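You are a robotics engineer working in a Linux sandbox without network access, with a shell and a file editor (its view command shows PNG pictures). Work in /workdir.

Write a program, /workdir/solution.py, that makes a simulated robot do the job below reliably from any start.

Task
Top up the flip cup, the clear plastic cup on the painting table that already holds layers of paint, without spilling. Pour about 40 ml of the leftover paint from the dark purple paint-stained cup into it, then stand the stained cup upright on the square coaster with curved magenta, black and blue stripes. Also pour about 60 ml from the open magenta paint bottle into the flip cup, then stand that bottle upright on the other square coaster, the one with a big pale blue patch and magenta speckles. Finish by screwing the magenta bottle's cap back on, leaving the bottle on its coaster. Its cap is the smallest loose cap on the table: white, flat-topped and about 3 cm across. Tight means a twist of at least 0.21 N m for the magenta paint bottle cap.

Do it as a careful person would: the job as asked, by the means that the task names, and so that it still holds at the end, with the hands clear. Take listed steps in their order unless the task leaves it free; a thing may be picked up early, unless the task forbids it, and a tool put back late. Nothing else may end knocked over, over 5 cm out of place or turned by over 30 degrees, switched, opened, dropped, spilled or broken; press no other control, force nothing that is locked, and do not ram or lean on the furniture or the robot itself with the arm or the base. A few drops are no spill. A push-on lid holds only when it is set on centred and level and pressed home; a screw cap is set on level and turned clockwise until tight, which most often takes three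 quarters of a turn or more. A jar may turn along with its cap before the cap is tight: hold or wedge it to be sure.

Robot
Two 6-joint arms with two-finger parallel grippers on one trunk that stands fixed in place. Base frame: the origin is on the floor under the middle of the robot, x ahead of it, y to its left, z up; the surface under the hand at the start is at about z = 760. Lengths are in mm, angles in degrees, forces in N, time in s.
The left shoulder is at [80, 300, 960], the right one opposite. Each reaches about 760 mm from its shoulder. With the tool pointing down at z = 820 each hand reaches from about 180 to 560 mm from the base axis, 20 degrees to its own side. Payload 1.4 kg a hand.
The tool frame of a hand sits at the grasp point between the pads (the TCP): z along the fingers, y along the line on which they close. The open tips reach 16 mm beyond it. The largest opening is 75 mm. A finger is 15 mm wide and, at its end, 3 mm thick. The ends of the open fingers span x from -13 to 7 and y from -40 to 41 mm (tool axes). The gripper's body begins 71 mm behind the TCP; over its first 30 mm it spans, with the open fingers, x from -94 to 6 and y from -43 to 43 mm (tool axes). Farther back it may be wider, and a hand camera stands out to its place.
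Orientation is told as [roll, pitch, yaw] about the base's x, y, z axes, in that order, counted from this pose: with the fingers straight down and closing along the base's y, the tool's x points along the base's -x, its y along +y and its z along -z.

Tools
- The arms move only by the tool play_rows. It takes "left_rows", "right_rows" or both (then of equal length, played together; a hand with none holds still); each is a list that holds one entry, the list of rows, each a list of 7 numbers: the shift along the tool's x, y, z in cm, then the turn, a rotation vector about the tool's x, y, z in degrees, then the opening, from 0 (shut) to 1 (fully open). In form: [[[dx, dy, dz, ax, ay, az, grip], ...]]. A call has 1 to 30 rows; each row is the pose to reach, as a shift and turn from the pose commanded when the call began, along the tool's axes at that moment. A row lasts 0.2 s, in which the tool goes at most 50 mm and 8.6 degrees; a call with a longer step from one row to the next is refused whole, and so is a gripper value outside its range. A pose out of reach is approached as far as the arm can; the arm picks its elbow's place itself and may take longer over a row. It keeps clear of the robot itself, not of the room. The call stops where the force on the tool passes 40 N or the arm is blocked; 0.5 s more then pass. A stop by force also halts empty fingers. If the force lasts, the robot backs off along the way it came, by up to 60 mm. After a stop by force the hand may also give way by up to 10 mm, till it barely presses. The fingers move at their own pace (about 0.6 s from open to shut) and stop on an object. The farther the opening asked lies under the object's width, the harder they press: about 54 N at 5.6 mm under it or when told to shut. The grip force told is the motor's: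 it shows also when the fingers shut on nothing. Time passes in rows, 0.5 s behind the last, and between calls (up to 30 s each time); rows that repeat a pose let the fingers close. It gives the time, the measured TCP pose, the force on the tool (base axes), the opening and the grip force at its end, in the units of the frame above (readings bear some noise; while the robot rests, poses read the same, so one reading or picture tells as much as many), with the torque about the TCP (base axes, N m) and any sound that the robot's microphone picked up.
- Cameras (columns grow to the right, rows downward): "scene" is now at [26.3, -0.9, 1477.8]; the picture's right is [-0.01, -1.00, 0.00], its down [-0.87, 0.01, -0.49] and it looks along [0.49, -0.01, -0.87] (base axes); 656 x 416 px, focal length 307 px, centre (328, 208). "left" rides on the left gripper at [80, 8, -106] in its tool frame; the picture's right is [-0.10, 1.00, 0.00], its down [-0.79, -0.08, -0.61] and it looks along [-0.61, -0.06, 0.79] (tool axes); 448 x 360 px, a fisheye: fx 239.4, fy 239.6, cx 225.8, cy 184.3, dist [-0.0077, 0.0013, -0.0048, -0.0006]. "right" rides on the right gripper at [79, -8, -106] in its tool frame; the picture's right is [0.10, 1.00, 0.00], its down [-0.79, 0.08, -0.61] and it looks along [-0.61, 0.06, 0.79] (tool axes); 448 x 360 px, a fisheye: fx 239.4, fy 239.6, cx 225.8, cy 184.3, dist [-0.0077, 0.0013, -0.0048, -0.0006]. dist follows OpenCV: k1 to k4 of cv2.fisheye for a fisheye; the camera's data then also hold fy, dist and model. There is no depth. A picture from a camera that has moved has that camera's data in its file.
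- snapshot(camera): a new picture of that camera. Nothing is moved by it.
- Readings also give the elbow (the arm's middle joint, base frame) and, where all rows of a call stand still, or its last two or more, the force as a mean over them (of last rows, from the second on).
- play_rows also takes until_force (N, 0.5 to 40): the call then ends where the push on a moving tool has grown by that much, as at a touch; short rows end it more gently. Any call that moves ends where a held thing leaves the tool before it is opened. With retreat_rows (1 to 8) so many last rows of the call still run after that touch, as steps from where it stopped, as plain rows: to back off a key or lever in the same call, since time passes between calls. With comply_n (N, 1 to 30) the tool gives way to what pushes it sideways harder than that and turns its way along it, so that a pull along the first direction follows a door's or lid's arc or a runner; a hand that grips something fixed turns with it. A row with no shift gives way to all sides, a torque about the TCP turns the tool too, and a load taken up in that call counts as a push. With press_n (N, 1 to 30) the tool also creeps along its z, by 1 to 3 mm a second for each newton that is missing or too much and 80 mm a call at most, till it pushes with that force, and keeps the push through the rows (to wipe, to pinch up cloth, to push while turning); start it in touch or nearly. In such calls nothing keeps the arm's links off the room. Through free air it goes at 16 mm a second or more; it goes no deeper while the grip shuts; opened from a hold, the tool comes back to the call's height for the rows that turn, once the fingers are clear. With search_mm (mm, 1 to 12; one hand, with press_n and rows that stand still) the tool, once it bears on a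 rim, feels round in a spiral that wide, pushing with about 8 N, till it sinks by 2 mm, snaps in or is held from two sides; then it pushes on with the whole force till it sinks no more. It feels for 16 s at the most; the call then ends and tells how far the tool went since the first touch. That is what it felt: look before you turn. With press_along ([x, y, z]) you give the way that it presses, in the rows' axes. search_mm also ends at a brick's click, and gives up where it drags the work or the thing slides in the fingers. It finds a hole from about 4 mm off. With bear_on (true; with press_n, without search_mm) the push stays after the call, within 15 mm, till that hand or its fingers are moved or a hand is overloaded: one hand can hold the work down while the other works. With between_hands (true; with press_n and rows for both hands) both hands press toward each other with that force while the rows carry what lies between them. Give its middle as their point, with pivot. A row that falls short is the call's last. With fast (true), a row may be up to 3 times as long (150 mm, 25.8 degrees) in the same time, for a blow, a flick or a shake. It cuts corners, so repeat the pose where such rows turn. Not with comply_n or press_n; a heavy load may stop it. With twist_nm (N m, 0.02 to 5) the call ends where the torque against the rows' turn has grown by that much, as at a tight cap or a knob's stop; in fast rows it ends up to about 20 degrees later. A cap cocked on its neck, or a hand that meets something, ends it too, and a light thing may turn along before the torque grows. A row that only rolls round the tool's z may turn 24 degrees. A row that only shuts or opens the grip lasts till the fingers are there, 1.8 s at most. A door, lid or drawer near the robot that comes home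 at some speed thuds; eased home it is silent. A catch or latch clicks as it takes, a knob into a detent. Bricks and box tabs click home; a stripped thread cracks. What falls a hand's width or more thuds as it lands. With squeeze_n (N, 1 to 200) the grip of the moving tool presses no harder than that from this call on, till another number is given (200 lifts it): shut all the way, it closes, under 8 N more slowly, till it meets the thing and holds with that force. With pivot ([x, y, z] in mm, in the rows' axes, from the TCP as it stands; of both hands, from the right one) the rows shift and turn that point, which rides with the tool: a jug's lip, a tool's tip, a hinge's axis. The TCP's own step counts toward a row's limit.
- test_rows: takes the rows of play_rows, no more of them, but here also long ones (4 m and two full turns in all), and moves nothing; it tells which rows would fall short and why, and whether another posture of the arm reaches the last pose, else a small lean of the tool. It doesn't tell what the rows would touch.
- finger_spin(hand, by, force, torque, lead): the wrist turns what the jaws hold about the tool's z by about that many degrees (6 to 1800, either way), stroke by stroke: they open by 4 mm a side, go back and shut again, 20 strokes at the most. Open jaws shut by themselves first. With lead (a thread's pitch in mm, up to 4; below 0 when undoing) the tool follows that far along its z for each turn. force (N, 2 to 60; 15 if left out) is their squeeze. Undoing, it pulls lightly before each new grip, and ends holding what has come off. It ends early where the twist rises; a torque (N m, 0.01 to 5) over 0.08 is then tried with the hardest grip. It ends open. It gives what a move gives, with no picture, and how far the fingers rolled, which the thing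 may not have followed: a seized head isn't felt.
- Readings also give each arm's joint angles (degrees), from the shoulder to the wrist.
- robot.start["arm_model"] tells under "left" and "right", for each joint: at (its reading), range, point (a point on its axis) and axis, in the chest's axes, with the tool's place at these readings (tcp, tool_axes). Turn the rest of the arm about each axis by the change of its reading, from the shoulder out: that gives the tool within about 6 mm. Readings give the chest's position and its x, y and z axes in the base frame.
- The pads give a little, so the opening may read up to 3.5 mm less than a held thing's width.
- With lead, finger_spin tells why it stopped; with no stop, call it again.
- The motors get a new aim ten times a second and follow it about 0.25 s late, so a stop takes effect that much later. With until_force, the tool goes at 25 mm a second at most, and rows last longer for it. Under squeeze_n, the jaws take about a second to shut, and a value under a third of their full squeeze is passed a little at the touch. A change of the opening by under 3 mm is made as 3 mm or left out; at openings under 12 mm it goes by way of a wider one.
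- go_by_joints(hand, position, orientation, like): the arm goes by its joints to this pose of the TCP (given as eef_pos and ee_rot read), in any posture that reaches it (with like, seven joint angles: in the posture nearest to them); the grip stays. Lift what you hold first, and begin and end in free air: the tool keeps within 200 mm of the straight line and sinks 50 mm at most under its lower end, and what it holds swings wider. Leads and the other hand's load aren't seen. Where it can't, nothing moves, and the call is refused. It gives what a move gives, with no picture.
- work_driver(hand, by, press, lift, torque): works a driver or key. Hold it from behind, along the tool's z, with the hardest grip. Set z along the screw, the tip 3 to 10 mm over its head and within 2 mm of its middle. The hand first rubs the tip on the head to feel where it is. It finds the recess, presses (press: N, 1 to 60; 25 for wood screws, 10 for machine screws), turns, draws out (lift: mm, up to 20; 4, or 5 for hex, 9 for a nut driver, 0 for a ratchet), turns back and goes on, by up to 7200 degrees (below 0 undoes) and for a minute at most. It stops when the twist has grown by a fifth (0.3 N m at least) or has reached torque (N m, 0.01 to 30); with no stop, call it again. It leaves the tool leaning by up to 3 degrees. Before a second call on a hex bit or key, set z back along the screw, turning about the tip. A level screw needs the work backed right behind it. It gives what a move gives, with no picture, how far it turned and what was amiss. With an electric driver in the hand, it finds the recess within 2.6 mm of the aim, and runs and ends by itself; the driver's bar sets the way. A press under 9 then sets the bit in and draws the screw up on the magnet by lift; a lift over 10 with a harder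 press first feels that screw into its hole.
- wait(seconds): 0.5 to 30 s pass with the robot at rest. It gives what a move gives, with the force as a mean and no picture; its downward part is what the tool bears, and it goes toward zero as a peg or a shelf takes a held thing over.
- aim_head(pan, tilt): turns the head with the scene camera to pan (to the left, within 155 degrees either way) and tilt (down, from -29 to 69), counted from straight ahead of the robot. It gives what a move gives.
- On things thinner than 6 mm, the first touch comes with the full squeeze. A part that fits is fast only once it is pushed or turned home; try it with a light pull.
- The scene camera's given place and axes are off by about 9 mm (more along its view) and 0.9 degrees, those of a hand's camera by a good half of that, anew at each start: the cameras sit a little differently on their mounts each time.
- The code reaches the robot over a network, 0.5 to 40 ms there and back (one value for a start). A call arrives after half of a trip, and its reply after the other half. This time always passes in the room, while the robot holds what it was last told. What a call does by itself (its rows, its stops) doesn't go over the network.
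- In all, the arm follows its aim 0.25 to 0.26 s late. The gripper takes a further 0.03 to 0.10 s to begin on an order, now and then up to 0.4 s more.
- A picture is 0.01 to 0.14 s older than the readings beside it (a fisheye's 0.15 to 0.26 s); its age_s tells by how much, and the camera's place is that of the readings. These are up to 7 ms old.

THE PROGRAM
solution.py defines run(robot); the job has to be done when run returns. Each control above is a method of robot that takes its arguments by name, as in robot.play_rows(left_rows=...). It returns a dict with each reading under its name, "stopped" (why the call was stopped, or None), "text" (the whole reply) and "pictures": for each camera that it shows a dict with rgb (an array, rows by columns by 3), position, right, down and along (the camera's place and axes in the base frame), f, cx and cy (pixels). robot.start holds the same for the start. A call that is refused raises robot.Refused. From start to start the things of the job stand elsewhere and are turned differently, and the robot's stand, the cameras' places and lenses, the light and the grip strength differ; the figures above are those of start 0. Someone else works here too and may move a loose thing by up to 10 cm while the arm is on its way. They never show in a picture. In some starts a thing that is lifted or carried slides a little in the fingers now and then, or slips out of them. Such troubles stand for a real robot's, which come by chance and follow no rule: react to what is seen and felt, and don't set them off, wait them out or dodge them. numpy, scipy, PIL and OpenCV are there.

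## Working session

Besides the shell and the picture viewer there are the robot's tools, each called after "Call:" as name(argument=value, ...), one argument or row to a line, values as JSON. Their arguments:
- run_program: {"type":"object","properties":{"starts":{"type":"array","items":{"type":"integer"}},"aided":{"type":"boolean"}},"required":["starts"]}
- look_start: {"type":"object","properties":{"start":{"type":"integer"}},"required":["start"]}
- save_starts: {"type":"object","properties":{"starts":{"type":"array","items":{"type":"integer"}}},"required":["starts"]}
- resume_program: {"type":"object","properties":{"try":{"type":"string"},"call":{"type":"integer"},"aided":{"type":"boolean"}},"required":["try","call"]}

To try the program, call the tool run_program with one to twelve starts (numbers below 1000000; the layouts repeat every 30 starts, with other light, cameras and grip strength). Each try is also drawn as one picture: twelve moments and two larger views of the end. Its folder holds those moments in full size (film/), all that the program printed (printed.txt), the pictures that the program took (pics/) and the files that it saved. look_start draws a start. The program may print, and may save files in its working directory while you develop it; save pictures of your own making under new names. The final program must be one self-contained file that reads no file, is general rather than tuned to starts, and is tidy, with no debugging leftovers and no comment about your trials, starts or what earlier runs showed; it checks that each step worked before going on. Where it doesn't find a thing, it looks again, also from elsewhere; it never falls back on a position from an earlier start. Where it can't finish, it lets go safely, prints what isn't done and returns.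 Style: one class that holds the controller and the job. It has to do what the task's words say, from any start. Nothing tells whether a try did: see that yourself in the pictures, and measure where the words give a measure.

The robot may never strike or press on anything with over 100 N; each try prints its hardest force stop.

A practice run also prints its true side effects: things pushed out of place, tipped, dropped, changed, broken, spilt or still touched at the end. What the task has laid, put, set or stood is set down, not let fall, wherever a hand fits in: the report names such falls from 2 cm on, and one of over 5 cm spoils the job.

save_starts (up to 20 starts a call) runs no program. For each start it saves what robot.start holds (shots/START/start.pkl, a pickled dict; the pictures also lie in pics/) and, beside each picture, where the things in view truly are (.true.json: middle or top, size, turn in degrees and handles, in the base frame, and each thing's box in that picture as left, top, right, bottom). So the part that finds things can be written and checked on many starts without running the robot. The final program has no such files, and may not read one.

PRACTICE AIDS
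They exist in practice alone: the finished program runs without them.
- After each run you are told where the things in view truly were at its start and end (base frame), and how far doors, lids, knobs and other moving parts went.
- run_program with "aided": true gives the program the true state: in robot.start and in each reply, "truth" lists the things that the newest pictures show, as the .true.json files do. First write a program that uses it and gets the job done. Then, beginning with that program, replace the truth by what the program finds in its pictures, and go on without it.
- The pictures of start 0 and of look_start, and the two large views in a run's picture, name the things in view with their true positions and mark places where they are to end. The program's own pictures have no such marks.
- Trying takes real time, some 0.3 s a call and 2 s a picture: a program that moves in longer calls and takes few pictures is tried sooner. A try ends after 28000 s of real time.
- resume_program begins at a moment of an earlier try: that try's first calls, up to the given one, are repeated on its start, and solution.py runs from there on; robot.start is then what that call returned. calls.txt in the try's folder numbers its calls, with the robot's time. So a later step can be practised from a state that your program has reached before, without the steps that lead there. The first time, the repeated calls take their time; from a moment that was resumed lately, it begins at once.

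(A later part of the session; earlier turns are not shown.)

```bash
cd /workdir; cat src/4_find.py src/5_handle.py
```

```text
    # ---- Finding things ----

    def mask_for(self, name, view):
        """Where in a view neither the robot nor another thing hides a thing."""
        mask = view.open.copy()
        bodies = {other: (foot, np.eye(3)) for other, foot in self.things.items()}
        bodies.update({arm.held.name: self.held_pose(side)
                       for side, arm in self.arms.items() if arm.held})
        reach = np.linalg.norm(bodies[name][0] - view.place) if name in bodies else np.inf
        for other, (foot, axes) in bodies.items():
            behind = np.linalg.norm(foot - view.place) > reach + 20 and name not in PATTERNS
            if other != name and SHAPES[other][-1, 0] > 30 and not behind:
                hide(mask, view, foot + (skin(SHAPES[other]) * 1.04) @ axes.T)
        return mask

    def search(self, name, views, centre, reach):
        masks = [self.mask_for(name, view) for view in views]
        if name in PATTERNS:
            return search_coaster(name, views, masks, centre, reach)
        taken = [(foot, SHAPES[name][0, 1] + SHAPES[other][0, 1])
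                 for other, foot in self.things.items() if other != name and other not in PATTERNS]
        return search_round(name, views, masks, centre, reach, taken)

    def find(self, name, views):
        """Measure a thing's place anew, also if it was moved; tell whether it was seen."""
        known = self.things[name]
        foot, match = self.search(name, views, known, 15)
        if match < GOOD_MATCH[name] + 0.1:
            if all(view.camera in SIGN for view in views):
                views = views + [self.look('scene')]
            joint = self.search(name, views, known, 15)
            elsewhere, better = self.search(name, views, known, 135)
            if better > joint[1] + 0.07:
                foot, match = elsewhere, better
            elif joint[1] > match:
                foot, match = joint
        if match >= GOOD_MATCH[name]:
            self.things[name] = foot
        return match >= GOOD_MATCH[name]

    def check_hold(self, side, views):
        """Measure how far the held thing has slid and turned between the fingers."""
        held, (place, axes) = self.arms[side].held, self.pose(side)
        spread = np.zeros((4, 6))
        spread[0, :3], spread[1, :3], spread[2, 3:] = 3 * axes[:, 0], 3 * axes[:, 2], 5 * axes[:, 1]
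        spread[3, :3] = 7 * axes @ held.axes[:, 2]
        masks = [self.mask_for(held.name, view) for view in views]
        if held.name == 'cap':
            spread[:3] *= 0.6
            spread[3, :3] = 0.7 * axes[:, 1]
            masks = [np.ones_like(mask) for mask in masks]
        score = partial(joint_likeness, held.name, views, masks)
        foot, lean, match, before = fit_pose(score, place, *self.held_pose(side), spread)
        if match >= 0.8 * GOOD_MATCH[held.name] and (match > before + 0.06 or held.name == 'cap'):
            held.foot, held.axes = axes.T @ (foot - place), axes.T @ lean

    def own_score(self, side):
        """A new picture by a hand's camera, as a score for poses of its load in the tool's frame."""
        view = self.snapshot(side)
        view.place, view.axes = self.mount(side, self.calibration)
        return partial(held_likeness, self.arms[side].held.name, view)

    def mark_hold(self, side):
        """Note how a hand's own camera sees the cup or the bottle that it has just gripped."""
        held = self.arms[side].held
        spread = np.diag([3, 3, 3, 2, 2, 2])[:3 if held.name == 'cup' else 6]
        *held.seen, held.match, _ = fit_pose(self.own_score(side), np.zeros(3), held.foot, held.axes, spread)

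    def has_slid(self, side):
        """Follow any slip of the cup or the bottle in the fingers; tell whether it was large."""
        held = self.arms[side].held
        if held.name not in POURS:
            return False
        pinch, before = -held.foot @ held.axes, held.foot + held.skin @ held.axes.T
        slip, match, unmoved = search_slip(self.own_score(side), *held.seen, pinch)
        if np.hypot(slip[0] / 3, slip[1] / 4) > 1 and match > max(unmoved + 0.07, 0.55 * held.match):
            held.seen = [part[0] for part in slipped(*held.seen, pinch, slip[None])]
            (held.foot,), (held.axes,) = slipped(held.foot, held.axes, pinch, slip[None])
        return np.linalg.norm(held.foot + held.skin @ held.axes.T - before, axis=1).max() > 11

    def glance(self):
        """See in the scene camera whether anything has been moved."""
        view = self.look('scene')
        for name, known in self.things.items():
            covered = any(np.linalg.norm(foot - known) < 40 and foot[2] > known[2]
                          for foot in self.things.values())
            if name == 'cap' or covered:
                continue
            _, match = self.search(name, [view], known, 10)
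            if match < GOOD_MATCH[name]:
                foot, better = self.search(name, [view], known, 135)
                if better > max(GOOD_MATCH[name], match) + 0.07:
                    self.things[name] = foot

    def viewpoints(self, side, name, height, ranges, elevations, busy=()):
        """Poses from which a hand sees a thing past the other arm's poses, best first."""
        other = OTHER[side]
        path = [self.joints_for(other, pose) for pose in busy] or [self.joints(other)]
        arm = np.vstack([self.spheres(other, q) for q in path])
        screen = np.vstack([self.spheres(other, q, with_load=False) for q in path])
        target = self.things[name] + height * UP
        shift = self.mount(side, self.calibration)[0]
        rest = self.joints_for(side, self.home(side))
        choices = []
        for azimuth, reach, elevation, off, roll in itertools.product(
                range(-120, 121, 15), ranges, elevations, (12, 26), (0, -90, 90, 180)):
            axes = attitude(azimuth, elevation, roll)
            camera = target - reach * axes[:, 2]
            sight = np.linspace(target, camera, 20)[4:] + np.multiply.outer([-18, 0, 18], axes[:, 1])[:, None]
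            axes = axes @ turn([0, off, 0])
            pose = camera - axes @ shift, axes
            merit = self.merit(side, [pose], 45, other=arm)
            if merit < 0.3:
                continue
            sight = sight.reshape(-1, 3)
            free = min([(np.linalg.norm(sight[:, None] - screen[:, :3], axis=-1) - screen[:, 3]).min()]
                       + [distance_to(SHAPES[thing], sight - foot).min()
                          for thing, foot in self.things.items() if thing != name])
            if name == 'flip cup':
                free = min(free, (np.linalg.norm(sight[:, None] - arm[:, :3], axis=-1) - arm[:, 3]).min())
            effort = np.abs(self.joints_for(side, pose) - rest).sum() / 1200 + reach / 500
            choices.append((merit + min(free, 15) / 25 - effort, azimuth, pose))
        choices.sort(key=lambda choice: -choice[0])
        distinct = []
        for _, azimuth, pose in choices:
            if all(abs(azimuth - earlier) > 25 for earlier, _ in distinct):
                distinct.append((azimuth, pose))
        return [pose for _, pose in distinct]

    def watch(self, side, name, height=10, ranges=(280, 350, 440), elevations=(40, 55), busy=()):
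        """Bring a free hand's camera to where it sees a thing; return that view."""
        views = []
        for _ in range(3):
            for pose in self.viewpoints(side, name, height, ranges, elevations, busy)[:4]:
                path = self.route(side, pose)
                if path is None:
                    continue
                if not self.approach(side, path, name, side):
                    break
                views.append(self.look(side))
                if self.find(name, views[-1:]):
                    return views[-1]
            else:
                break
        foot, match = self.search(name, views + [self.look('scene')], *WORKSPACE)
        if match < 0.85 * GOOD_MATCH[name] or not views:
            raise RuntimeError(f'the {name} cannot be found')
        self.things[name] = foot
        return views[-1]

    def survey(self):
        """Calibrate, and find all things of the job."""
        views = self.calibrate()
        for name in ('cup', 'bottle', 'flip cup', 'striped coaster', 'pale coaster', 'cap'):
            some = [self.scene] + views[1::2]
            self.things[name], match = self.search(name, some, *WORKSPACE)
            if match < GOOD_MATCH[name]:
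                self.watch('left' if self.things[name][1] > 0 else 'right', name)
        for name, foot in self.things.items():
            hide(self.scene.cloth, self.scene, foot + skin(SHAPES[name]) * [0.9, 0.9, 1])

    # ---- Taking and setting down ----

    @staticmethod
    def way_in(grasp, foot, azimuth):
        axes = attitude(azimuth, grasp.pitch, grasp.roll)
        return [(foot - back * heading(azimuth) + up * UP, axes) for back, up in grasp.way]

    def grasp_merit(self, side, name, grasp, azimuth):
        way = self.way_in(grasp, self.things[name], azimuth)
        return (self.merit(side, way, ignore=[name], width=75 * grasp.opening)
                - abs(azimuth - np.mean(grasp.azimuths)) / 1000)

    def reach_for(self, side, name, grasp, azimuth):
        """Go in on a thing, looking on the way, and grip it; back out if that fails."""
        planned = self.things[name]
        self.arms[side].grip = grasp.opening
        self.travel(side, self.way_in(grasp, planned, azimuth)[0])
        for stage in range(len(grasp.way)):
            pose = self.way_in(grasp, self.things[name], azimuth)[stage]
            if self.glide(side, pose, 0.35):
                break
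            self.settle(side, pose)
            if stage == len(grasp.way) - 1:
                continue
            view, known = self.look(side), self.things[name]
            foot, match = self.search(name, [view], known, 12)
            if match < (0.6 if stage else 0.9) * GOOD_MATCH[name] or np.linalg.norm(foot - planned) > 14:
                break
            if name == 'bottle':
                foot = foot - heading(azimuth) * (heading(azimuth) @ (foot - known))
            if match >= 0.9 * GOOD_MATCH[name]:
                self.things[name] = foot
        else:
            self.set_grip(side, 0.0, squeeze_n=grasp.squeeze)
            if grasp.widths[0] < self.width(side) < grasp.widths[1]:
                return True
            self.set_grip(side, grasp.opening)
        for pose in self.way_in(grasp, planned, azimuth)[:stage][::-1]:
            self.glide(side, pose)
        return False

    def grip(self, side, name, grasps, extra_merit=lambda pose: 0):
        """Find a thing where it stands and shut the fingers on it; return their azimuth."""
        for _ in range(4):
            self.glance()
            self.watch(side, name)
            choices = [(self.grasp_merit(side, name, grasp, azimuth), grasp, azimuth)
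                       for grasp in grasps for azimuth in grasp.azimuths]
            choices = [(merit + extra_merit(self.way_in(grasp, self.things[name], azimuth)[-1]),
                        grasp, azimuth) for merit, grasp, azimuth in choices if merit > -8]
            for _, grasp, azimuth in sorted(choices, key=lambda choice: -choice[0])[:8]:
                if self.route(side, self.way_in(grasp, self.things[name], azimuth)[0]) is not None:
                    break
            else:
                raise RuntimeError(f'the {name} is out of reach')
            if self.reach_for(side, name, grasp, azimuth):
                return azimuth
        raise RuntimeError(f'the {name} could not be gripped')

    def take(self, side, name):
        """Grip a thing and lift it, unless the hand holds it already."""
        arm = self.arms[side]
        if arm.held:
            return
        azimuth = self.grip(side, name, [GRASPS[name]])
        place, axes = self.pose(side)
        origin = self.things.pop(name)
        arm.held = SimpleNamespace(
            name=name, origin=origin, azimuth=azimuth, skin=skin(SHAPES[name]),
            foot=axes.T @ (origin - place) * [1, 0, 1], axes=axes.T @ turn([0, 0, azimuth]))
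        if name in POURS:
            self.mark_hold(side)
        self.glide(side, (place + 70 * UP, axes))
        self.settle(side, (place + 70 * UP, axes), 4)

    def set_down(self, side, foot, azimuth):
        """Lower the held thing till it stands, let go and draw back."""
        arm, facing = self.arms[side], turn([0, 0, azimuth])
        name = arm.held.name
        near = self.tool_pose(side, foot + 14 * UP, facing)
        self.glide(side, near)
        self.settle(side, near, 2)
        if self.has_slid(side):
            raise RuntimeError(f'the {name} has slid in the fingers')
        for _ in range(9):
            height = self.held_pose(side)[0][2]
            self.glide(side, self.tool_pose(side, np.r_[foot[:2], height - 5], facing), 0.15)
            if self.held_pose(side)[0][2] > height - 2 and height < foot[2] + 8:
                break
        self.relax(side)
        self.things[name], arm.held = np.r_[self.held_pose(side)[0][:2], foot[2]], None
        self.release(side)

    def relax(self, side):
        """Bring the command back to where the tool is, so that it presses on nothing."""
        arm = self.arms[side]
        self.send(side, [pose for step in straight(arm.aim, self.read_pose(side))
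                         for pose in (step, step)])
        arm.lag = np.zeros(6)

    def release(self, side, distance=70):
        """Open the fingers and draw them back from what stands between them."""
        self.set_grip(side, 1.0)
        self.glide(side, self.drawn_back(self.pose(side), distance), 0.35)

    @staticmethod
    def drawn_back(pose, distance=70):
        place, axes = pose
        if axes[2, 2] < -0.85:
            return place + 45 * UP, axes
        return place - distance * axes[:, 2] * [1, 1, 0] / np.hypot(*axes[:2, 2]) + 6 * UP, axes

    def stand_on(self, side, name, coaster):
        """Stand a thing on a coaster, watched by the other hand."""
        watcher, azimuths = OTHER[side], GRASPS[name].azimuths

        def top():
            return self.things[coaster] + COASTER_SHAPE[-1, 0] * UP

        def poses(azimuth):
            place, axes = self.tool_pose(side, top(), turn([0, 0, azimuth]))
            return [(place + 45 * UP, axes), (place, axes), self.drawn_back((place, axes))]

        self.take(side, name)
        self.glance()
        self.has_slid(side)
        for _ in range(4):
            planned = self.things[coaster]
            azimuth = max(azimuths, key=lambda azimuth: self.merit(
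                side, poses(azimuth), ignore=[coaster], other=(), width=75)
                - abs(azimuth - np.mean(azimuths)) / 1000)
            self.watch(watcher, coaster, busy=poses(azimuth) + [self.pose(side)])
            if np.linalg.norm(self.things[coaster] - planned) > 15:
                continue
            self.travel(side, poses(azimuth)[0])
            if self.has_slid(side):
                continue
            view = self.look(watcher)
            self.check_hold(side, [view, self.look('scene')])
            self.find(coaster, [view])
            if np.linalg.norm(self.things[coaster] - planned) < 15:
                break
        else:
            raise RuntimeError(f'the {name} or the {coaster} does not stay in place')
        self.set_down(side, top(), azimuth)
        if not self.stands_on(name, coaster, [self.look(watcher), self.look('scene')]):
            raise RuntimeError(f'the {name} is not seen standing on the {coaster}')
        self.go_home()

    def stands_on(self, name, coaster, views):
        """Whether a thing is seen upright and near the middle of a coaster."""
        seen = self.find(name, views)
        foot, match = self.search(coaster, views, self.things[coaster], MOVED_BY + 20)
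        if match >= GOOD_MATCH[coaster] and np.linalg.norm(foot - self.things[coaster]) > 20:
            self.things[coaster] = foot
        return seen and np.linalg.norm((self.things[name] - self.things[coaster])[:2]) < 22

    def go_home(self):
        """Take the empty hands out of the way, the higher one first."""
        for side in sorted(SIGN, key=lambda side: -self.pose(side)[0][2]):
            away = np.linalg.norm(self.pose(side)[0] - self.home(side)[0])
            if not self.arms[side].held and away > 30:
                self.travel(side, self.home(side))
```

```bash
cd /workdir; cat src/7_cap.py; sed -n 1,140p src/1_geometry.py
```

```text
    # ---- The cap ----

    def cap_pose(self, foot, azimuth):
        return self.tool_pose('right', foot, turn([0, 0, azimuth]))

    def cap_azimuth(self):
        return azimuth_of(self.held_pose('right')[1][:, 0])

    def plan_strokes(self, holding):
        """Merit, start and end of the best stroke on the cap beside the left hand in this pose."""
        mouth = self.things['bottle'] + MOUTH_HEIGHT * UP
        holder = self.spheres('left', self.joints_for('left', holding), width=57) - [0, 0, 0, 6]
        azimuths = np.arange(-40, 116, 8)
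        azimuths = azimuths[azimuths >= min(azimuth_of(holding[1][:, 2]) + HANDS_APART, 64)]
        merits = [self.merit('right', [self.cap_pose(mouth + rise * UP, azimuth) for rise in (-13, 34)],
                             20, ignore=['bottle'], other=holder, width=44)
                  for azimuth in azimuths]
        return max((min(merits[k:k + count + 1]) + count / 20, azimuths[k + count], azimuths[k])
                   for count in range(4, 11) for k in range(len(azimuths) - count))

    def steady_bottle(self):
        """Hold the bottle on its coaster with the left hand, leaving room for the right."""
        if self.arms['left'].grip > 0:
            self.grip('left', 'bottle', STEADYING_GRASPS, lambda pose: self.plan_strokes(pose)[0])
            self.relax('left')

    def find_mouth(self, mouth):
        """Middle of the bottle's mouth at its known height, as the right hand sees it past the cap."""
        view = self.look('right')
        self.check_hold('right', [view])
        mouth, match = search_mouth(view, mouth)
        if match < GOOD_MATCH['mouth']:
            raise RuntimeError("the bottle's mouth cannot be seen")
        self.things['bottle'] = np.r_[mouth[:2], self.things['bottle'][2]]
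        return mouth

    def lower_cap(self, mouth, azimuth):
        """Lower the cap along the neck's axis till it rests; return its height."""
        for rise, tolerance in ((8, 1.2), (3, 0.5)):
            self.glide('right', self.cap_pose(mouth + rise * UP, azimuth), 0.25)
            self.settle('right', self.cap_pose(mouth + rise * UP, azimuth), tolerance)
        heights = [self.held_pose('right')[0][2]]
        while len(heights) < 3 or heights[-3] - heights[-1] > 2 and heights[-1] > mouth[2] - 16:
            self.glide('right', self.cap_pose(np.r_[mouth[:2], heights[-1] - 3], azimuth), 0.1)
            heights.append(self.held_pose('right')[0][2])
        return heights[-1]

    def feel_for_neck(self):
        """Let the cap, which rests on the rim, search round for the neck; return its height."""
        self.relax('right')
        self.send('right', [self.arms['right'].aim] * 3, press_n=5, search_mm=6,
                  press_along=(-self.pose('right')[1][2]).tolist())
        return self.held_pose('right')[0][2]

    def seat_cap(self, azimuth):
        """Set the cap level on the neck, so that it sinks onto the thread."""
        mouth = self.things['bottle'] + (MOUTH_HEIGHT + FLEX) * UP
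        top = mouth[2]
        self.travel('right', self.cap_pose(mouth + 35 * UP, azimuth))
        for attempt, further in enumerate((0, 0, -1.2, 1.2, 0, -2.4, 2.4)):
            for rise, tolerance in ((33, 1.5), (27, 1.2)):
                self.settle('right', self.cap_pose(mouth + rise * UP, azimuth), tolerance)
                mouth = self.find_mouth(mouth)
            rim = height = self.lower_cap(mouth + further * heading(azimuth), azimuth)
            if attempt and height > top - 7:
                height = self.feel_for_neck()
            if height < top - 7:
                self.relax('right')
                return self.held_pose('right')[0]
            self.lift_cap(14)
            mouth[2] = np.clip(rim + 0.7 * FLEX, top - 4, top + 4)
        self.lift_cap(20)
        raise RuntimeError('the cap does not go onto the neck')

    def lift_cap(self, rise):
        place, axes = self.pose('right')
        self.glide('right', (place + rise * UP, axes), 0.25)

    def swivel(self, foot, azimuth, **options):
        """Turn the right hand about the bottle's axis; return the angle and any stop."""
        start = self.cap_azimuth()
        path = [self.joints_for('right', self.cap_pose(foot, angle))
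                for angle in np.linspace(start, azimuth, int(abs(azimuth - start) / 4) + 2)[1:]]
        stopped = self.follow('right', path, 0.9, **options)
        return start - self.cap_azimuth(), stopped

    def prove_twist(self):
        """Wind the hand on in small steps; return the twist that the cap withstands, if enough."""
        arm, start = self.arms['right'], self.cap_azimuth()
        for _ in range(22):
            place, axes = arm.aim
            wound = axes @ turn(-0.6 * arm.held.axes[:, 2])
            if self.send('right', [(place + (axes - wound) @ arm.held.foot, wound)] * 2):
                break
            twist = self.reading['right_ft_torque'][2]
            if twist >= PROVING_TWIST:
                return twist - JOINT_DRAG
            if start - self.cap_azimuth() > 10:
                break
        return None

    def regrip(self, foot, azimuth):
        """Open the fingers round the cap, turn them to an azimuth and shut them again."""
        self.relax('right')
        self.set_grip('right', 0.58)
        self.swivel(foot, azimuth)
        self.settle('right', self.cap_pose(foot, azimuth), 2)
        self.set_grip('right', 0.0, squeeze_n=GRASPS['cap'].squeeze)

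    def screw(self, foot, start, end):
        """Turn the cap clockwise, stroke by stroke, till it is tight; else take it off again."""
        total = 0
        for _ in range(14):
            turned, stopped = self.swivel(foot, end, twist_nm=STOPPING_TWIST)
            total += turned
            twist = stopped and 'torque' in stopped and self.prove_twist()
            if twist and total >= LEAST_TURN:
                print(f'The cap is tight after {total:.0f} degrees, at about {twist:.2f} N m.')
                return
            if twist:
                self.relax('right')
                self.swivel(foot, start)
                for _ in range(int(np.ceil((total - turned) / (start - end)))):
                    self.regrip(foot, end)
                    self.swivel(foot, start)
                break
            self.regrip(foot, start)
        self.lift_cap(45)
        raise RuntimeError('the cap does not run down its thread')

    def close_bottle(self):
        """Screw the cap on with the right hand while the left one holds the bottle."""
        self.take('right', 'cap')
        self.travel('right', self.home('right'))
        self.steady_bottle()
        _, start, end = self.plan_strokes(self.pose('left'))
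        self.screw(self.seat_cap(start), start, end)
        self.arms['right'].held = None

    def clear_hands(self):
        """Open the hands that carry nothing and take them out of the way."""
        for side in ('right', 'left'):
            arm = self.arms[side]
            if arm.held:
                continue
            if arm.grip == 0:
                self.relax(side)
                self.release(side, 52)
                self.travel(side, self.home(side))
        self.go_home()
"""Top up the flip cup from the stained cup and the magenta bottle, then cap the bottle.

Lengths are in mm and angles in degrees.  The arms' readings are corrected by matching the
hand cameras' view of the table cloth against the scene camera's; things are found by
fitting their outlines to the pictures; the free hand watches the paint level in each pour.
"""
import itertools
from functools import partial
from types import SimpleNamespace

import cv2
import numpy as np
from scipy.spatial.transform import Rotation

TABLE = 760.0
UP = np.array([0.0, 0.0, 1.0])
SIGN = {'left': 1, 'right': -1}
OTHER = {'left': 'right', 'right': 'left'}

# The arm: base turn, shoulder, elbow, wrist pitch, wrist yaw, wrist roll.
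TOOL_DOWN = np.diag([-1.0, 1.0, -1.0])
UPPER_ARM, FOREARM, WRIST_LINK, ELBOW_ZERO = 264.0, 252.25, 73.9, 13.75
WRIST = np.array([-44.0, 0.0, -166.5])
JOINT_RANGE = np.array([[-148, 173], [-88, 118], [2, 175], [-88, 88], [2, 178], [-118, 118]])
JOINT_FRICTION = np.array([0.17, 0.66, 0.38, 0.27, 0.32, 0.3])
FINGERTIP = np.array([7.0, 38.6, 13.0])
FLEX = 1.2

# Calibration of one arm: joint offsets, their part that varies with posture, shift of the
# arm's base, shift and turn of the hand camera; and that of the scene camera.
OFFSET, DRIFT, SHIFT, MOUNT = slice(0, 6), slice(6, 12), slice(12, 15), slice(15, 21)
ARM_SPREAD = np.array([0.7, 0.8, 0.8, 3.5, 3.0, 3.0, 0.1, 0.12, 0.15, 0.25, 0.25, 0.25,
                       10, 10, 8, 4.5, 4.5, 4.5, 0.35, 0.35, 0.35])
SCENE_SPREAD = np.array([4.5, 4.5, 7.0, 0.5, 0.5, 0.5])
PART = {'scene': slice(0, 6), 'left': slice(6, 27), 'right': slice(27, 48)}

# Round things as (height, radius) pairs.
CUP_SHAPE = np.array([(0, 28), (63, 37.7), (80, 39.5), (119, 44), (122.5, 46)])
FLIP_SHAPE = np.array([(0, 28), (63, 37.7), (80, 39.5), (119, 44), (121.5, 47)])
BOTTLE_SHAPE = np.array([(0, 28.5), (124, 28.5), (135, 26), (145, 20), (155, 12.8), (170, 12.5)])
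MOUTH_HEIGHT, MOUTH_RADIUS = BOTTLE_SHAPE[-1, 0], 11.3
CAP_SHAPE = np.array([(0, 15.7), (15.5, 15.7), (17, 14.7)])
COASTER_SHAPE = np.array([(0, 62), (7, 62)])
SHAPES = {'cup': CUP_SHAPE, 'flip cup': FLIP_SHAPE, 'bottle': BOTTLE_SHAPE, 'cap': CAP_SHAPE,
          'striped coaster': COASTER_SHAPE, 'pale coaster': COASTER_SHAPE}

# The coasters' faces in 1 cm cells, from pale blue (0) over grey or black (2) to magenta (9).
PATTERNS = {
    'striped coaster': ('2353241111', '4443154344', '5320023320', '1123332000', '1478775201',
                        '2678888423', '2323588524', '1123258624', '0455427854', '2411425775'),
    'pale coaster': ('1137886564', '0013674674', '0101344784', '1100245686', '1000122367',
                     '2000001136', '4000100025', '3000000025', '1210000025', '2431101212')}

GOOD_MATCH = {'cup': 0.52, 'flip cup': 0.33, 'bottle': 0.48, 'mouth': 0.8, 'cap': 0.48,
              'striped coaster': 0.75, 'pale coaster': 0.75}
WORKSPACE = np.array([500.0, 20.0, TABLE]), (290, 420)

MOVED_BY = 100
RISES = 0, 50, 110, 180
HAND_SPHERES = 27
HANDS_APART = 32
POUR_GAP = 20
CUP_WALL = 0.7
LEVELS, SWELLS = np.arange(40, 115, 0.2), np.arange(-3, 30, 0.2)
USUAL_LEVEL, SKIN_HEIGHT, FIRST_RISE, ML_PER_MM, ENOUGH = 58.0, 1.2, 0.9, 3.9, 0.8
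STOPPING_TWIST, PROVING_TWIST, JOINT_DRAG, LEAST_TURN = 0.3, 0.45, 0.13, 120

PLACINGS = ('left', 'cup', 'striped coaster'), ('right', 'bottle', 'pale coaster')

# Each pour: millilitres, tilts to plan for, the step that keeps up a gentle flow, and the
# millilitres that still run out while tilting back.
POURS = {'cup': SimpleNamespace(amount=40, tilts=(60, 72, 84, 94, 104), step=1.0, tail=2.7),
         'bottle': SimpleNamespace(amount=60, tilts=(55, 70, 84, 96, 108), step=0.6, tail=5)}

# How each thing is taken: pitch and roll of the tool, azimuths to choose from, the TCP's way
# in as (back, up) from the thing's foot, the opening, the squeeze, and the width it must have.
GRASPS = {
    'cup': SimpleNamespace(pitch=42, roll=180, azimuths=range(-135, -20, 8), opening=1.0,
                           way=((70, 135), (70, 37), (1, 35)), squeeze=25, widths=(56, 71)),
    'bottle': SimpleNamespace(pitch=12, roll=0, azimuths=range(-45, 85, 8), opening=1.0,
                              way=((90, 108), (0, 105)), squeeze=30, widths=(50, 61)),
    'cap': SimpleNamespace(pitch=65, roll=0, azimuths=range(-70, 115, 8), opening=0.75,
                           way=((4, 100), (4, 46), (4, 21)), squeeze=30, widths=(26, 35))}
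STEADYING_GRASPS = [
    SimpleNamespace(pitch=pitch, roll=roll, azimuths=range(-135, 30, 6), opening=1.0,
                    way=((56, height + 4), (3, height)), squeeze=35, widths=(50, 61))
    for pitch, roll, height in ((12, 180, 100), (7, 0, 100), (12, 0, 100), (20, 0, 62))]


def turn(vector):
    """Rotation matrix of a rotation vector."""
    return cv2.Rodrigues(np.radians(np.asarray(vector, float)))[0]


def turn_vector(matrix):
    return Rotation.from_matrix(matrix).as_rotvec(degrees=True)


def turn_onto(a, b):
    """The least rotation that takes direction a to direction b."""
    axis = np.cross(a, b)
    sine = np.linalg.norm(axis)
    return turn(axis / max(sine, 1e-9) * np.degrees(np.arctan2(sine, a @ b)))


def heading(azimuth):
    return np.array([np.cos(np.radians(azimuth)), np.sin(np.radians(azimuth)), 0.0])


def azimuth_of(direction):
    return np.degrees(np.arctan2(direction[1], direction[0]))


def ring(count):
    return np.array([heading(360 * k / count) for k in range(count)])


def attitude(azimuth, pitch, roll=0):
    """Tool axes for fingers that point along an azimuth, pitched down from the horizontal."""
    return turn([0, 0, azimuth]) @ turn([0, pitch - 90, 0]) @ TOOL_DOWN @ turn([0, 0, roll])


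def skeleton(side, q):
    """The arm's joint centres from shoulder to wrist, and the tool's place and axes."""
    sign = SIGN[side]
    base = turn([0, 0, -sign * q[0]])
    upper = 90 - q[1]
    fore = upper - q[2] + ELBOW_ZERO
    pitch = q[3] + ELBOW_ZERO - fore
    slopes = np.radians([0, upper, fore, -pitch])
    links = np.c_[np.cos(slopes), np.zeros(4), np.sin(slopes)]
    links *= np.array([20, UPPER_ARM, FOREARM, WRIST_LINK])[:, None]
    joints = [60, 300 * sign, 960] + np.cumsum(links, 0) @ base.T
    axes = (base @ turn([0, pitch - 90, 0]) @ TOOL_DOWN
            @ turn([-sign * (q[4] - 90), 0, 0]) @ turn([0, 0, -sign * q[5]]))
    return joints, joints[3] - axes @ WRIST, axes


def forward(side, q):
    return skeleton(side, q)[1:]
```

Call:
run_program(
  starts=[5,7,9,10,11,12,13,15],
  aided=true,
)

```text
start 5: the program ran to its end; ended at 447 s after 298 calls; force stops 0; side effects: none; picture: runs/034_start5/film.png
truly, at the start (base frame, mm): paint stained cup middle [435.0, 146.0, 822.0], turned -87.0 degrees; flip cup middle [520.0, -47.0, 822.0], turned 142.0 degrees; magenta and black coaster middle [277.0, 155.0, 763.0], turned 16.0 degrees; magenta paint bottle middle [448.0, -177.0, 845.0], turned -164.0 degrees; pale blue and magenta coaster middle [330.0, -38.0, 763.0], turned 106.0 degrees; magenta paint bottle cap middle [370.0, -160.0, 768.0], turned -90.0 degrees; toothpick middle [627.0, 205.0, 761.0], turned -66.0 degrees; purple coated stir stick middle [650.0, -400.0, 761.0], turned -4.0 degrees; clean stir stick middle [646.0, -430.0, 761.0], turned -1.0 degrees; plastic riser middle [668.0, 426.0, 791.0], turned -90.0 degrees; clean stir stick middle [642.0, -460.0, 761.0], turned 2.0 degrees; orange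 stained stir stick middle [618.0, 6.0, 761.0], turned -85.0 degrees; plastic riser middle [689.0, -6.0, 791.0], turned -90.0 degrees
truly, at the end (base frame, mm): paint stained cup middle [285.0, 151.0, 829.0], turned -78.0 degrees; flip cup middle [520.0, -47.0, 822.0], turned 142.0 degrees; magenta and black coaster middle [277.0, 155.0, 763.0], turned 15.0 degrees; magenta paint bottle middle [329.0, -35.0, 852.0], turned -140.0 degrees; pale blue and magenta coaster middle [330.0, -38.0, 763.0], turned 106.0 degrees; magenta paint bottle cap middle [329.0, -35.0, 932.0], turned 102.0 degrees; plastic riser middle [668.0, 426.0, 791.0], turned -90.0 degrees; purple coated stir stick middle [650.0, -400.0, 761.0], turned -4.0 degrees; clean stir stick middle [646.0, -430.0, 761.0], turned -1.0 degrees; clean stir stick middle [642.0, -460.0, 761.0], turned 2.0 degrees
Poured about 40 ml from the cup.
Poured about 60 ml from the bottle.
The cap is tight after 256 degrees, at about 0.33 N m.
The job is done.

start 7: the program ran to its end; ended at 436 s after 293 calls; force stops 0; side effects: none; picture: runs/034_start7/film.png
truly, at the start (base frame, mm): paint stained cup middle [505.0, 165.0, 822.0], turned -118.0 degrees; flip cup middle [587.0, -106.0, 822.0], turned 144.0 degrees; magenta and black coaster middle [324.0, 38.0, 763.0], turned -86.0 degrees; magenta paint bottle middle [519.0, -247.0, 845.0], turned -128.0 degrees; pale blue and magenta coaster middle [458.0, -78.0, 763.0], turned -165.0 degrees; magenta paint bottle cap middle [420.0, -210.0, 768.0], turned -90.0 degrees; toothpick middle [677.0, 155.0, 761.0], turned -66.0 degrees; plastic riser middle [718.0, 376.0, 791.0], turned -90.0 degrees; purple coated stir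 stick middle [700.0, -450.0, 761.0], turned -4.0 degrees; clean stir stick middle [696.0, -480.0, 761.0], turned -1.0 degrees; clean stir stick middle [692.0, -510.0, 761.0], turned 2.0 degrees; orange stained stir stick middle [668.0, -44.0, 761.0], turned -85.0 degrees; plastic riser middle [739.0, -56.0, 791.0], turned -90.0 degrees
truly, at the end (base frame, mm): paint stained cup middle [322.0, 37.0, 829.0], turned -133.0 degrees; flip cup middle [587.0, -106.0, 822.0], turned 144.0 degrees; magenta and black coaster middle [324.0, 38.0, 763.0], turned -86.0 degrees; magenta paint bottle middle [460.0, -77.0, 852.0], turned -138.0 degrees; pale blue and magenta coaster middle [458.0, -78.0, 763.0], turned -165.0 degrees; magenta paint bottle cap middle [460.0, -77.0, 932.0], turned 76.0 degrees; plastic riser middle [718.0, 376.0, 791.0], turned -90.0 degrees
Poured about 40 ml from the cup.
Poured about 60 ml from the bottle.
The cap is tight after 261 degrees, at about 0.32 N m.
The job is done.

start 9: the program ran to its end; ended at 435 s after 282 calls; force stops 0; side effects: none; picture: runs/034_start9/film.png
truly, at the start (base frame, mm): paint stained cup middle [552.0, 165.0, 822.0], turned -98.0 degrees; flip cup middle [612.0, -30.0, 822.0], turned -129.0 degrees; magenta and black coaster middle [397.0, 152.0, 763.0], turned 68.0 degrees; magenta paint bottle middle [717.0, -156.0, 845.0], turned 13.0 degrees; pale blue and magenta coaster middle [473.0, -62.0, 763.0], turned 72.0 degrees; magenta paint bottle cap middle [470.0, -160.0, 768.0], turned -90.0 degrees; purple coated stir stick middle [750.0, -400.0, 761.0], turned -4.0 degrees; clean stir stick middle [746.0, -430.0, 761.0], turned -1.0 degrees; clean stir stick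 middle [742.0, -460.0, 761.0], turned 2.0 degrees; plastic riser middle [768.0, 426.0, 791.0], turned -90.0 degrees
truly, at the end (base frame, mm): paint stained cup middle [402.0, 152.0, 829.0], turned -103.0 degrees; flip cup middle [612.0, -30.0, 822.0], turned -129.0 degrees; magenta and black coaster middle [397.0, 152.0, 763.0], turned 68.0 degrees; magenta paint bottle middle [472.0, -66.0, 852.0], turned 10.0 degrees; pale blue and magenta coaster middle [473.0, -62.0, 763.0], turned 72.0 degrees; magenta paint bottle cap middle [472.0, -66.0, 932.0], turned -14.0 degrees
Poured about 40 ml from the cup.
Poured about 60 ml from the bottle.
The cap is tight after 270 degrees, at about 0.38 N m.
The job is done.

start 10: the program ran to its end; ended at 165 s after 92 calls; force stops 0; side effects: none; picture: runs/034_start10/film.png
truly, at the start (base frame, mm): paint stained cup middle [476.0, 271.0, 822.0], turned 96.0 degrees; flip cup middle [524.0, -35.0, 822.0], turned 28.0 degrees; magenta and black coaster middle [269.0, 188.0, 763.0], turned -64.0 degrees; magenta paint bottle middle [511.0, -195.0, 845.0], turned -156.0 degrees; pale blue and magenta coaster middle [362.0, -9.0, 763.0], turned -67.0 degrees; magenta paint bottle cap middle [370.0, -160.0, 768.0], turned -90.0 degrees; purple coated stir stick middle [650.0, -400.0, 761.0], turned -4.0 degrees; clean stir stick middle [646.0, -430.0, 761.0], turned -1.0 degrees; plastic riser middle [668.0, 426.0, 791.0], turned -90.0 degrees; clean stir stick middle [642.0, -460.0, 761.0], turned 2.0 degrees; orange stained stir stick middle [618.0, 6.0, 761.0], turned -85.0 degrees; plastic riser middle [689.0, -6.0, 791.0], turned -90.0 degrees
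truly, at the end (base frame, mm): paint stained cup middle [475.0, 267.0, 822.0], turned 96.0 degrees; flip cup middle [524.0, -35.0, 822.0], turned 28.0 degrees; magenta and black coaster middle [269.0, 188.0, 763.0], turned -64.0 degrees; magenta paint bottle middle [511.0, -195.0, 845.0], turned -156.0 degrees; pale blue and magenta coaster middle [362.0, -9.0, 763.0], turned -67.0 degrees; magenta paint bottle cap middle [370.0, -160.0, 768.0], turned -90.0 degrees; purple coated stir stick middle [650.0, -400.0, 761.0], turned -4.0 degrees; clean stir stick middle [646.0, -430.0, 761.0], turned -1.0 degrees; clean stir stick middle [642.0, -460.0, 761.0], turned 2.0 degrees; plastic riser middle [668.0, 426.0, 791.0], turned -90.0 degrees
Poured about 40 ml from the cup.
Trouble in standing the cup on the striped coaster: the right hand was stopped: out of reach
Trouble in standing the cup on the striped coaster: the right hand was stopped: out of reach
Trouble in standing the cup on the striped coaster: the right hand was stopped: out of reach
Not done: standing the cup on the striped coaster; pouring from the bottle; standing the bottle on the pale coaster; screwing the cap on; the final check

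start 11: the program ran to its end; ended at 415 s after 272 calls; force stops 0; side effects: none; picture: runs/034_start11/film.png
truly, at the start (base frame, mm): paint stained cup middle [480.0, 222.0, 822.0], turned -134.0 degrees; flip cup middle [573.0, -11.0, 822.0], turned -88.0 degrees; magenta and black coaster middle [341.0, 134.0, 763.0], turned 175.0 degrees; magenta paint bottle middle [599.0, -252.0, 845.0], turned -80.0 degrees; pale blue and magenta coaster middle [429.0, -110.0, 763.0], turned -26.0 degrees; magenta paint bottle cap middle [420.0, -210.0, 768.0], turned -90.0 degrees; plastic riser middle [718.0, 376.0, 791.0], turned -90.0 degrees; purple coated stir stick middle [700.0, -450.0, 761.0], turned -4.0 degrees; clean stir stick middle [696.0, -480.0, 761.0], turned -1.0 degrees; clean stir stick middle [692.0, -510.0, 761.0], turned 2.0 degrees; orange stained stir stick middle [668.0, -44.0, 761.0], turned -85.0 degrees; plastic riser middle [739.0, -56.0, 791.0], turned -90.0 degrees
truly, at the end (base frame, mm): paint stained cup middle [340.0, 132.0, 829.0], turned -139.0 degrees; flip cup middle [573.0, -11.0, 822.0], turned -88.0 degrees; magenta and black coaster middle [341.0, 134.0, 763.0], turned 175.0 degrees; magenta paint bottle middle [425.0, -108.0, 852.0], turned -77.0 degrees; pale blue and magenta coaster middle [429.0, -110.0, 763.0], turned -26.0 degrees; magenta paint bottle cap middle [425.0, -108.0, 932.0], turned 72.0 degrees; plastic riser middle [718.0, 376.0, 791.0], turned -90.0 degrees
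Poured about 40 ml from the cup.
Poured about 60 ml from the bottle.
The cap is tight after 262 degrees, at about 0.34 N m.
The job is done.

start 12: the program ran to its end; ended at 427 s after 284 calls; force stops 0; side effects: none; picture: runs/034_start12/film.png
truly, at the start (base frame, mm): paint stained cup middle [572.0, 243.0, 822.0], turned -89.0 degrees; flip cup middle [615.0, 7.0, 822.0], turned -10.0 degrees; magenta and black coaster middle [409.0, 185.0, 763.0], turned -86.0 degrees; magenta paint bottle middle [714.0, -138.0, 845.0], turned 122.0 degrees; pale blue and magenta coaster middle [445.0, -23.0, 763.0], turned 164.0 degrees; magenta paint bottle cap middle [470.0, -160.0, 768.0], turned -90.0 degrees; purple coated stir stick middle [750.0, -400.0, 761.0], turned -4.0 degrees; clean stir stick middle [746.0, -430.0, 761.0], turned -1.0 degrees; clean stir stick middle [742.0, -460.0, 761.0], turned 2.0 degrees; plastic riser middle [768.0, 426.0, 791.0], turned -90.0 degrees
truly, at the end (base frame, mm): paint stained cup middle [406.0, 191.0, 829.0], turned -102.0 degrees; flip cup middle [615.0, 7.0, 822.0], turned -10.0 degrees; magenta and black coaster middle [409.0, 185.0, 763.0], turned -86.0 degrees; magenta paint bottle middle [445.0, -21.0, 852.0], turned 122.0 degrees; pale blue and magenta coaster middle [445.0, -23.0, 763.0], turned 164.0 degrees; magenta paint bottle cap middle [445.0, -21.0, 932.0], turned 84.0 degrees
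Poured about 40 ml from the cup.
Poured about 60 ml from the bottle.
The cap is tight after 260 degrees, at about 0.33 N m.
The job is done.

start 13: the program ran to its end; ended at 412 s after 268 calls; force stops 0; side effects: none; picture: runs/034_start13/film.png
truly, at the start (base frame, mm): paint stained cup middle [418.0, 214.0, 822.0], turned 97.0 degrees; flip cup middle [486.0, -107.0, 822.0], turned -177.0 degrees; magenta and black coaster middle [299.0, 134.0, 763.0], turned 86.0 degrees; magenta paint bottle middle [583.0, -254.0, 845.0], turned 109.0 degrees; pale blue and magenta coaster middle [380.0, -30.0, 763.0], turned -90.0 degrees; magenta paint bottle cap middle [370.0, -160.0, 768.0], turned -90.0 degrees; purple coated stir stick middle [650.0, -400.0, 761.0], turned -4.0 degrees; clean stir stick middle [646.0, -430.0, 761.0], turned -1.0 degrees; clean stir stick middle [642.0, -460.0, 761.0], turned 2.0 degrees; plastic riser middle [668.0, 426.0, 791.0], turned -90.0 degrees; orange stained stir stick middle [618.0, 6.0, 761.0], turned -85.0 degrees; plastic riser middle [689.0, -6.0, 791.0], turned -90.0 degrees
truly, at the end (base frame, mm): paint stained cup middle [297.0, 135.0, 829.0], turned 90.0 degrees; flip cup middle [486.0, -107.0, 822.0], turned -177.0 degrees; magenta and black coaster middle [299.0, 134.0, 763.0], turned 86.0 degrees; magenta paint bottle middle [380.0, -22.0, 852.0], turned 173.0 degrees; pale blue and magenta coaster middle [380.0, -30.0, 763.0], turned -90.0 degrees; magenta paint bottle cap middle [380.0, -22.0, 932.0], turned 77.0 degrees; purple coated stir stick middle [650.0, -400.0, 761.0], turned -4.0 degrees; clean stir stick middle [646.0, -430.0, 761.0], turned -1.0 degrees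; plastic riser middle [668.0, 426.0, 791.0], turned -90.0 degrees; clean stir stick middle [642.0, -460.0, 761.0], turned 2.0 degrees
truly, parts that move: kitchen scale tare button slides from 0 (shut) to 2 (open) mm: -0 at the start, -0 to -0 on the way, -0 at the end
Poured about 40 ml from the cup.
Poured about 60 ml from the bottle.
The cap is tight after 263 degrees, at about 0.33 N m.
The job is done.

start 15: the program ran to its end; ended at 440 s after 295 calls; force stops 0; side effects: none; picture: runs/034_start15/film.png
truly, at the start (base frame, mm): paint stained cup middle [480.0, 335.0, 822.0], turned -104.0 degrees; flip cup middle [482.0, 65.0, 822.0], turned -53.0 degrees; magenta and black coaster middle [317.0, 309.0, 763.0], turned 79.0 degrees; magenta paint bottle middle [445.0, -157.0, 845.0], turned -122.0 degrees; pale blue and magenta coaster middle [338.0, 41.0, 763.0], turned 162.0 degrees; magenta paint bottle cap middle [370.0, -110.0, 768.0], turned -90.0 degrees; purple coated stir stick middle [650.0, -350.0, 761.0], turned -4.0 degrees; clean stir stick middle [646.0, -380.0, 761.0], turned -1.0 degrees; clean stir stick middle [642.0, -410.0, 761.0], turned 2.0 degrees; plastic riser middle [668.0, 476.0, 791.0], turned -90.0 degrees; toothpick middle [627.0, 255.0, 761.0], turned -66.0 degrees; orange stained stir stick middle [618.0, 56.0, 761.0], turned -85.0 degrees
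truly, at the end (base frame, mm): paint stained cup middle [317.0, 310.0, 829.0], turned -111.0 degrees; flip cup middle [482.0, 65.0, 822.0], turned -53.0 degrees; magenta and black coaster middle [317.0, 309.0, 763.0], turned 79.0 degrees; magenta paint bottle middle [340.0, 46.0, 852.0], turned -97.0 degrees; pale blue and magenta coaster middle [338.0, 41.0, 763.0], turned 162.0 degrees; magenta paint bottle cap middle [340.0, 46.0, 932.0], turned 93.0 degrees; clean stir stick middle [646.0, -380.0, 761.0], turned -1.0 degrees; clean stir stick middle [642.0, -410.0, 761.0], turned 2.0 degrees; purple coated stir stick middle [650.0, -350.0, 761.0], turned -4.0 degrees; plastic riser middle [668.0, 476.0, 791.0], turned -90.0 degrees
Poured about 40 ml from the cup.
Poured about 60 ml from the bottle.
The cap is tight after 260 degrees, at about 0.34 N m.
The job is done.
```

```bash
cd /workdir; tail -n 90 runs/034_start10/log.txt | cut -c1-330
```

```text
[36 68] search cup [10] 15 [-4.4  1.9] 0.87
[36 68] pursue left [364.9 294.1 888. ] [  1.  -1. 127.  30.  85. -11.] 4
[39 71] search cup [11] 15 [-3.6  1.9] 0.86
[39 71] == reach_for left cup -79
[39 71] pursue left [456.1 347.8 895. ] [-28.  46.  81.  71.  46.  67.] 35
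[44 81] search cup [12] 12 [-4.1 -0.4] 0.75
[47 85] search cup [13] 12 [-4.4  2.8] 0.71
[50 91]   -> reach_for True 1s
[51 91]   mark 14 [ 1.9 -2.4  0.4] [0. 0. 0.] 0.63 err [-1.4  4.6  0. ] tilt 0.0 0 w 65.3
[55 94]   own 16 [0. 0.] [6.3 6.3 6.3] err [-1.3  4.7  0.1] tilt 0.2 0 w 65.3
[55 94] == plan_pour left
[55 94]   -> plan_pour (-90, -180) 0s
[55 94] pursue right [ 448.8 -134.6  981.4] [  8.  13. 104.  33.  66.  69.] 29
[58 100] search flip cup [17] 15 [2.5 0.9] 0.56
[58 100] pursue left [627.8 -28.1 976.2] [ 20.  50.  72.  -9.  61. 104.] 37
[61 108]   own 18 [0. 0.] [6.2 6.2 6.3] err [-0.3  4.5  2.3] tilt 58.7 58 w 65.3
[63 109] search flip cup [19] 15 [1.6 2.6] 0.58
[63 109] PRINT Poured about 40 ml from the cup.
[63 109] pursue right [ 340. -340. 1015.] [-8.  0. 97. 70. 89. -9.] 29
[64 113] == stand_on left cup striped coaster
[64 113] == take left cup
[67 114]   own 21 [0. 0.] [6.2 6.2 6.3] err [-0.5  4.4  2.8] tilt 58.7 58 w 65.3
[67 114] pursue right [319.   74.7 879.5] [36. 40. 92. 28. 45. 39.] 18
[68 118] >> play_rows ['right hand out of reach, approached as far as the arm can: row 16 (row 16: the arm would meet the other arm; short by 29.0 mm and 4.0 degrees)']
[68 118] Traceback (most recent call last):
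  File "solution.py", line 1191, in watch
    if not self.approach(side, path, name, side):
           ~~~~~~~~~~~~~^^^^^^^^^^^^^^^^^^^^^^^^
  File "solution.py", line 1021, in approach
    self.pursue(side, path)
    ~~~~~~~~~~~^^^^^^^^^^^^
  File "solution.py", line 1770, in pursue
    return super().pursue(side,path)
           ~~~~~~~~~~~~~~^^^^^^^^^^^
  File "solution.py", line 1004, in pursue
    raise RuntimeError(f'the {side} hand was stopped: {trouble}')
RuntimeError: the right hand was stopped: out of reach

[68 118] PRINT Trouble in standing the cup on the striped coaster: the right hand was stopped: out of reach
[68 118] pursue right [ 340. -340. 1015.] [-8.  0. 97. 70. 89. -9.] 16
[69 122] == stand_on left cup striped coaster
[69 122] == take left cup
[72 123]   own 23 [0. 0.] [6.2 6.2 6.3] err [-0.9  5.   3.2] tilt 58.6 58 w 65.3
[72 123] pursue right [319.   74.7 879.5] [36. 40. 92. 28. 45. 39.] 18
[73 127] >> play_rows ['right hand out of reach, approached as far as the arm can: row 15 (row 15: the arm would meet the other arm; short by 7.0 mm and 1.0 degrees)']
[73 127] Traceback (most recent call last):
  File "solution.py", line 1191, in watch
    if not self.approach(side, path, name, side):
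           ~~~~~~~~~~~~~^^^^^^^^^^^^^^^^^^^^^^^^
  File "solution.py", line 1021, in approach
    self.pursue(side, path)
    ~~~~~~~~~~~^^^^^^^^^^^^
  File "solution.py", line 1770, in pursue
    return super().pursue(side,path)
           ~~~~~~~~~~~~~~^^^^^^^^^^^
  File "solution.py", line 1004, in pursue
    raise RuntimeError(f'the {side} hand was stopped: {trouble}')
RuntimeError: the right hand was stopped: out of reach

[73 127] PRINT Trouble in standing the cup on the striped coaster: the right hand was stopped: out of reach
[73 127] pursue right [ 340. -340. 1015.] [-8.  0. 97. 70. 89. -9.] 25
[74 132] == stand_on left cup striped coaster
[74 132] == take left cup
[77 133]   own 25 [0. 0.] [6.2 6.2 6.3] err [0.  4.9 2.4] tilt 58.5 58 w 65.3
[77 133] pursue right [319.   74.7 879.5] [36. 40. 92. 28. 45. 39.] 18
[78 137] >> play_rows ['right hand out of reach, approached as far as the arm can: row 16 (row 16: the arm would meet the other arm; short by 31.0 mm and 4.0 degrees)']
[78 137] Traceback (most recent call last):
  File "solution.py", line 1191, in watch
    if not self.approach(side, path, name, side):
           ~~~~~~~~~~~~~^^^^^^^^^^^^^^^^^^^^^^^^
  File "solution.py", line 1021, in approach
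    self.pursue(side, path)
    ~~~~~~~~~~~^^^^^^^^^^^^
  File "solution.py", line 1770, in pursue
    return super().pursue(side,path)
           ~~~~~~~~~~~~~~^^^^^^^^^^^
  File "solution.py", line 1004, in pursue
    raise RuntimeError(f'the {side} hand was stopped: {trouble}')
RuntimeError: the right hand was stopped: out of reach

[78 137] PRINT Trouble in standing the cup on the striped coaster: the right hand was stopped: out of reach
[78 137] == let_go
[79 137]   own 26 [0. 0.] [6.2 6.2 6.3] err [0.1 4.7 3.1] tilt 58.5 58 w 65.3
[79 137] pursue left [468.8 280.5 840.4] [-18.  46.  93.  50.  44.  81.] 35
[81 144] == set_down left -79
[83 146]   own 27 [0. 0.] [6.4 6.4 6.3] err [-1.4  6.8 -0.3] tilt 0.2 0 w 65.0
[88 150] == release left
[90 154] pursue right [ 340. -340. 1015.] [-8.  0. 97. 70. 89. -9.] 16
[91 158] pursue left [ 340.  340. 1015.] [-7. -4. 99. 67. 89. -5.] 34
[92 165] PRINT Not done: standing the cup on the striped coaster; pouring from the bottle; standing the bottle on the pale coaster; screwing the cap on; the final check
```

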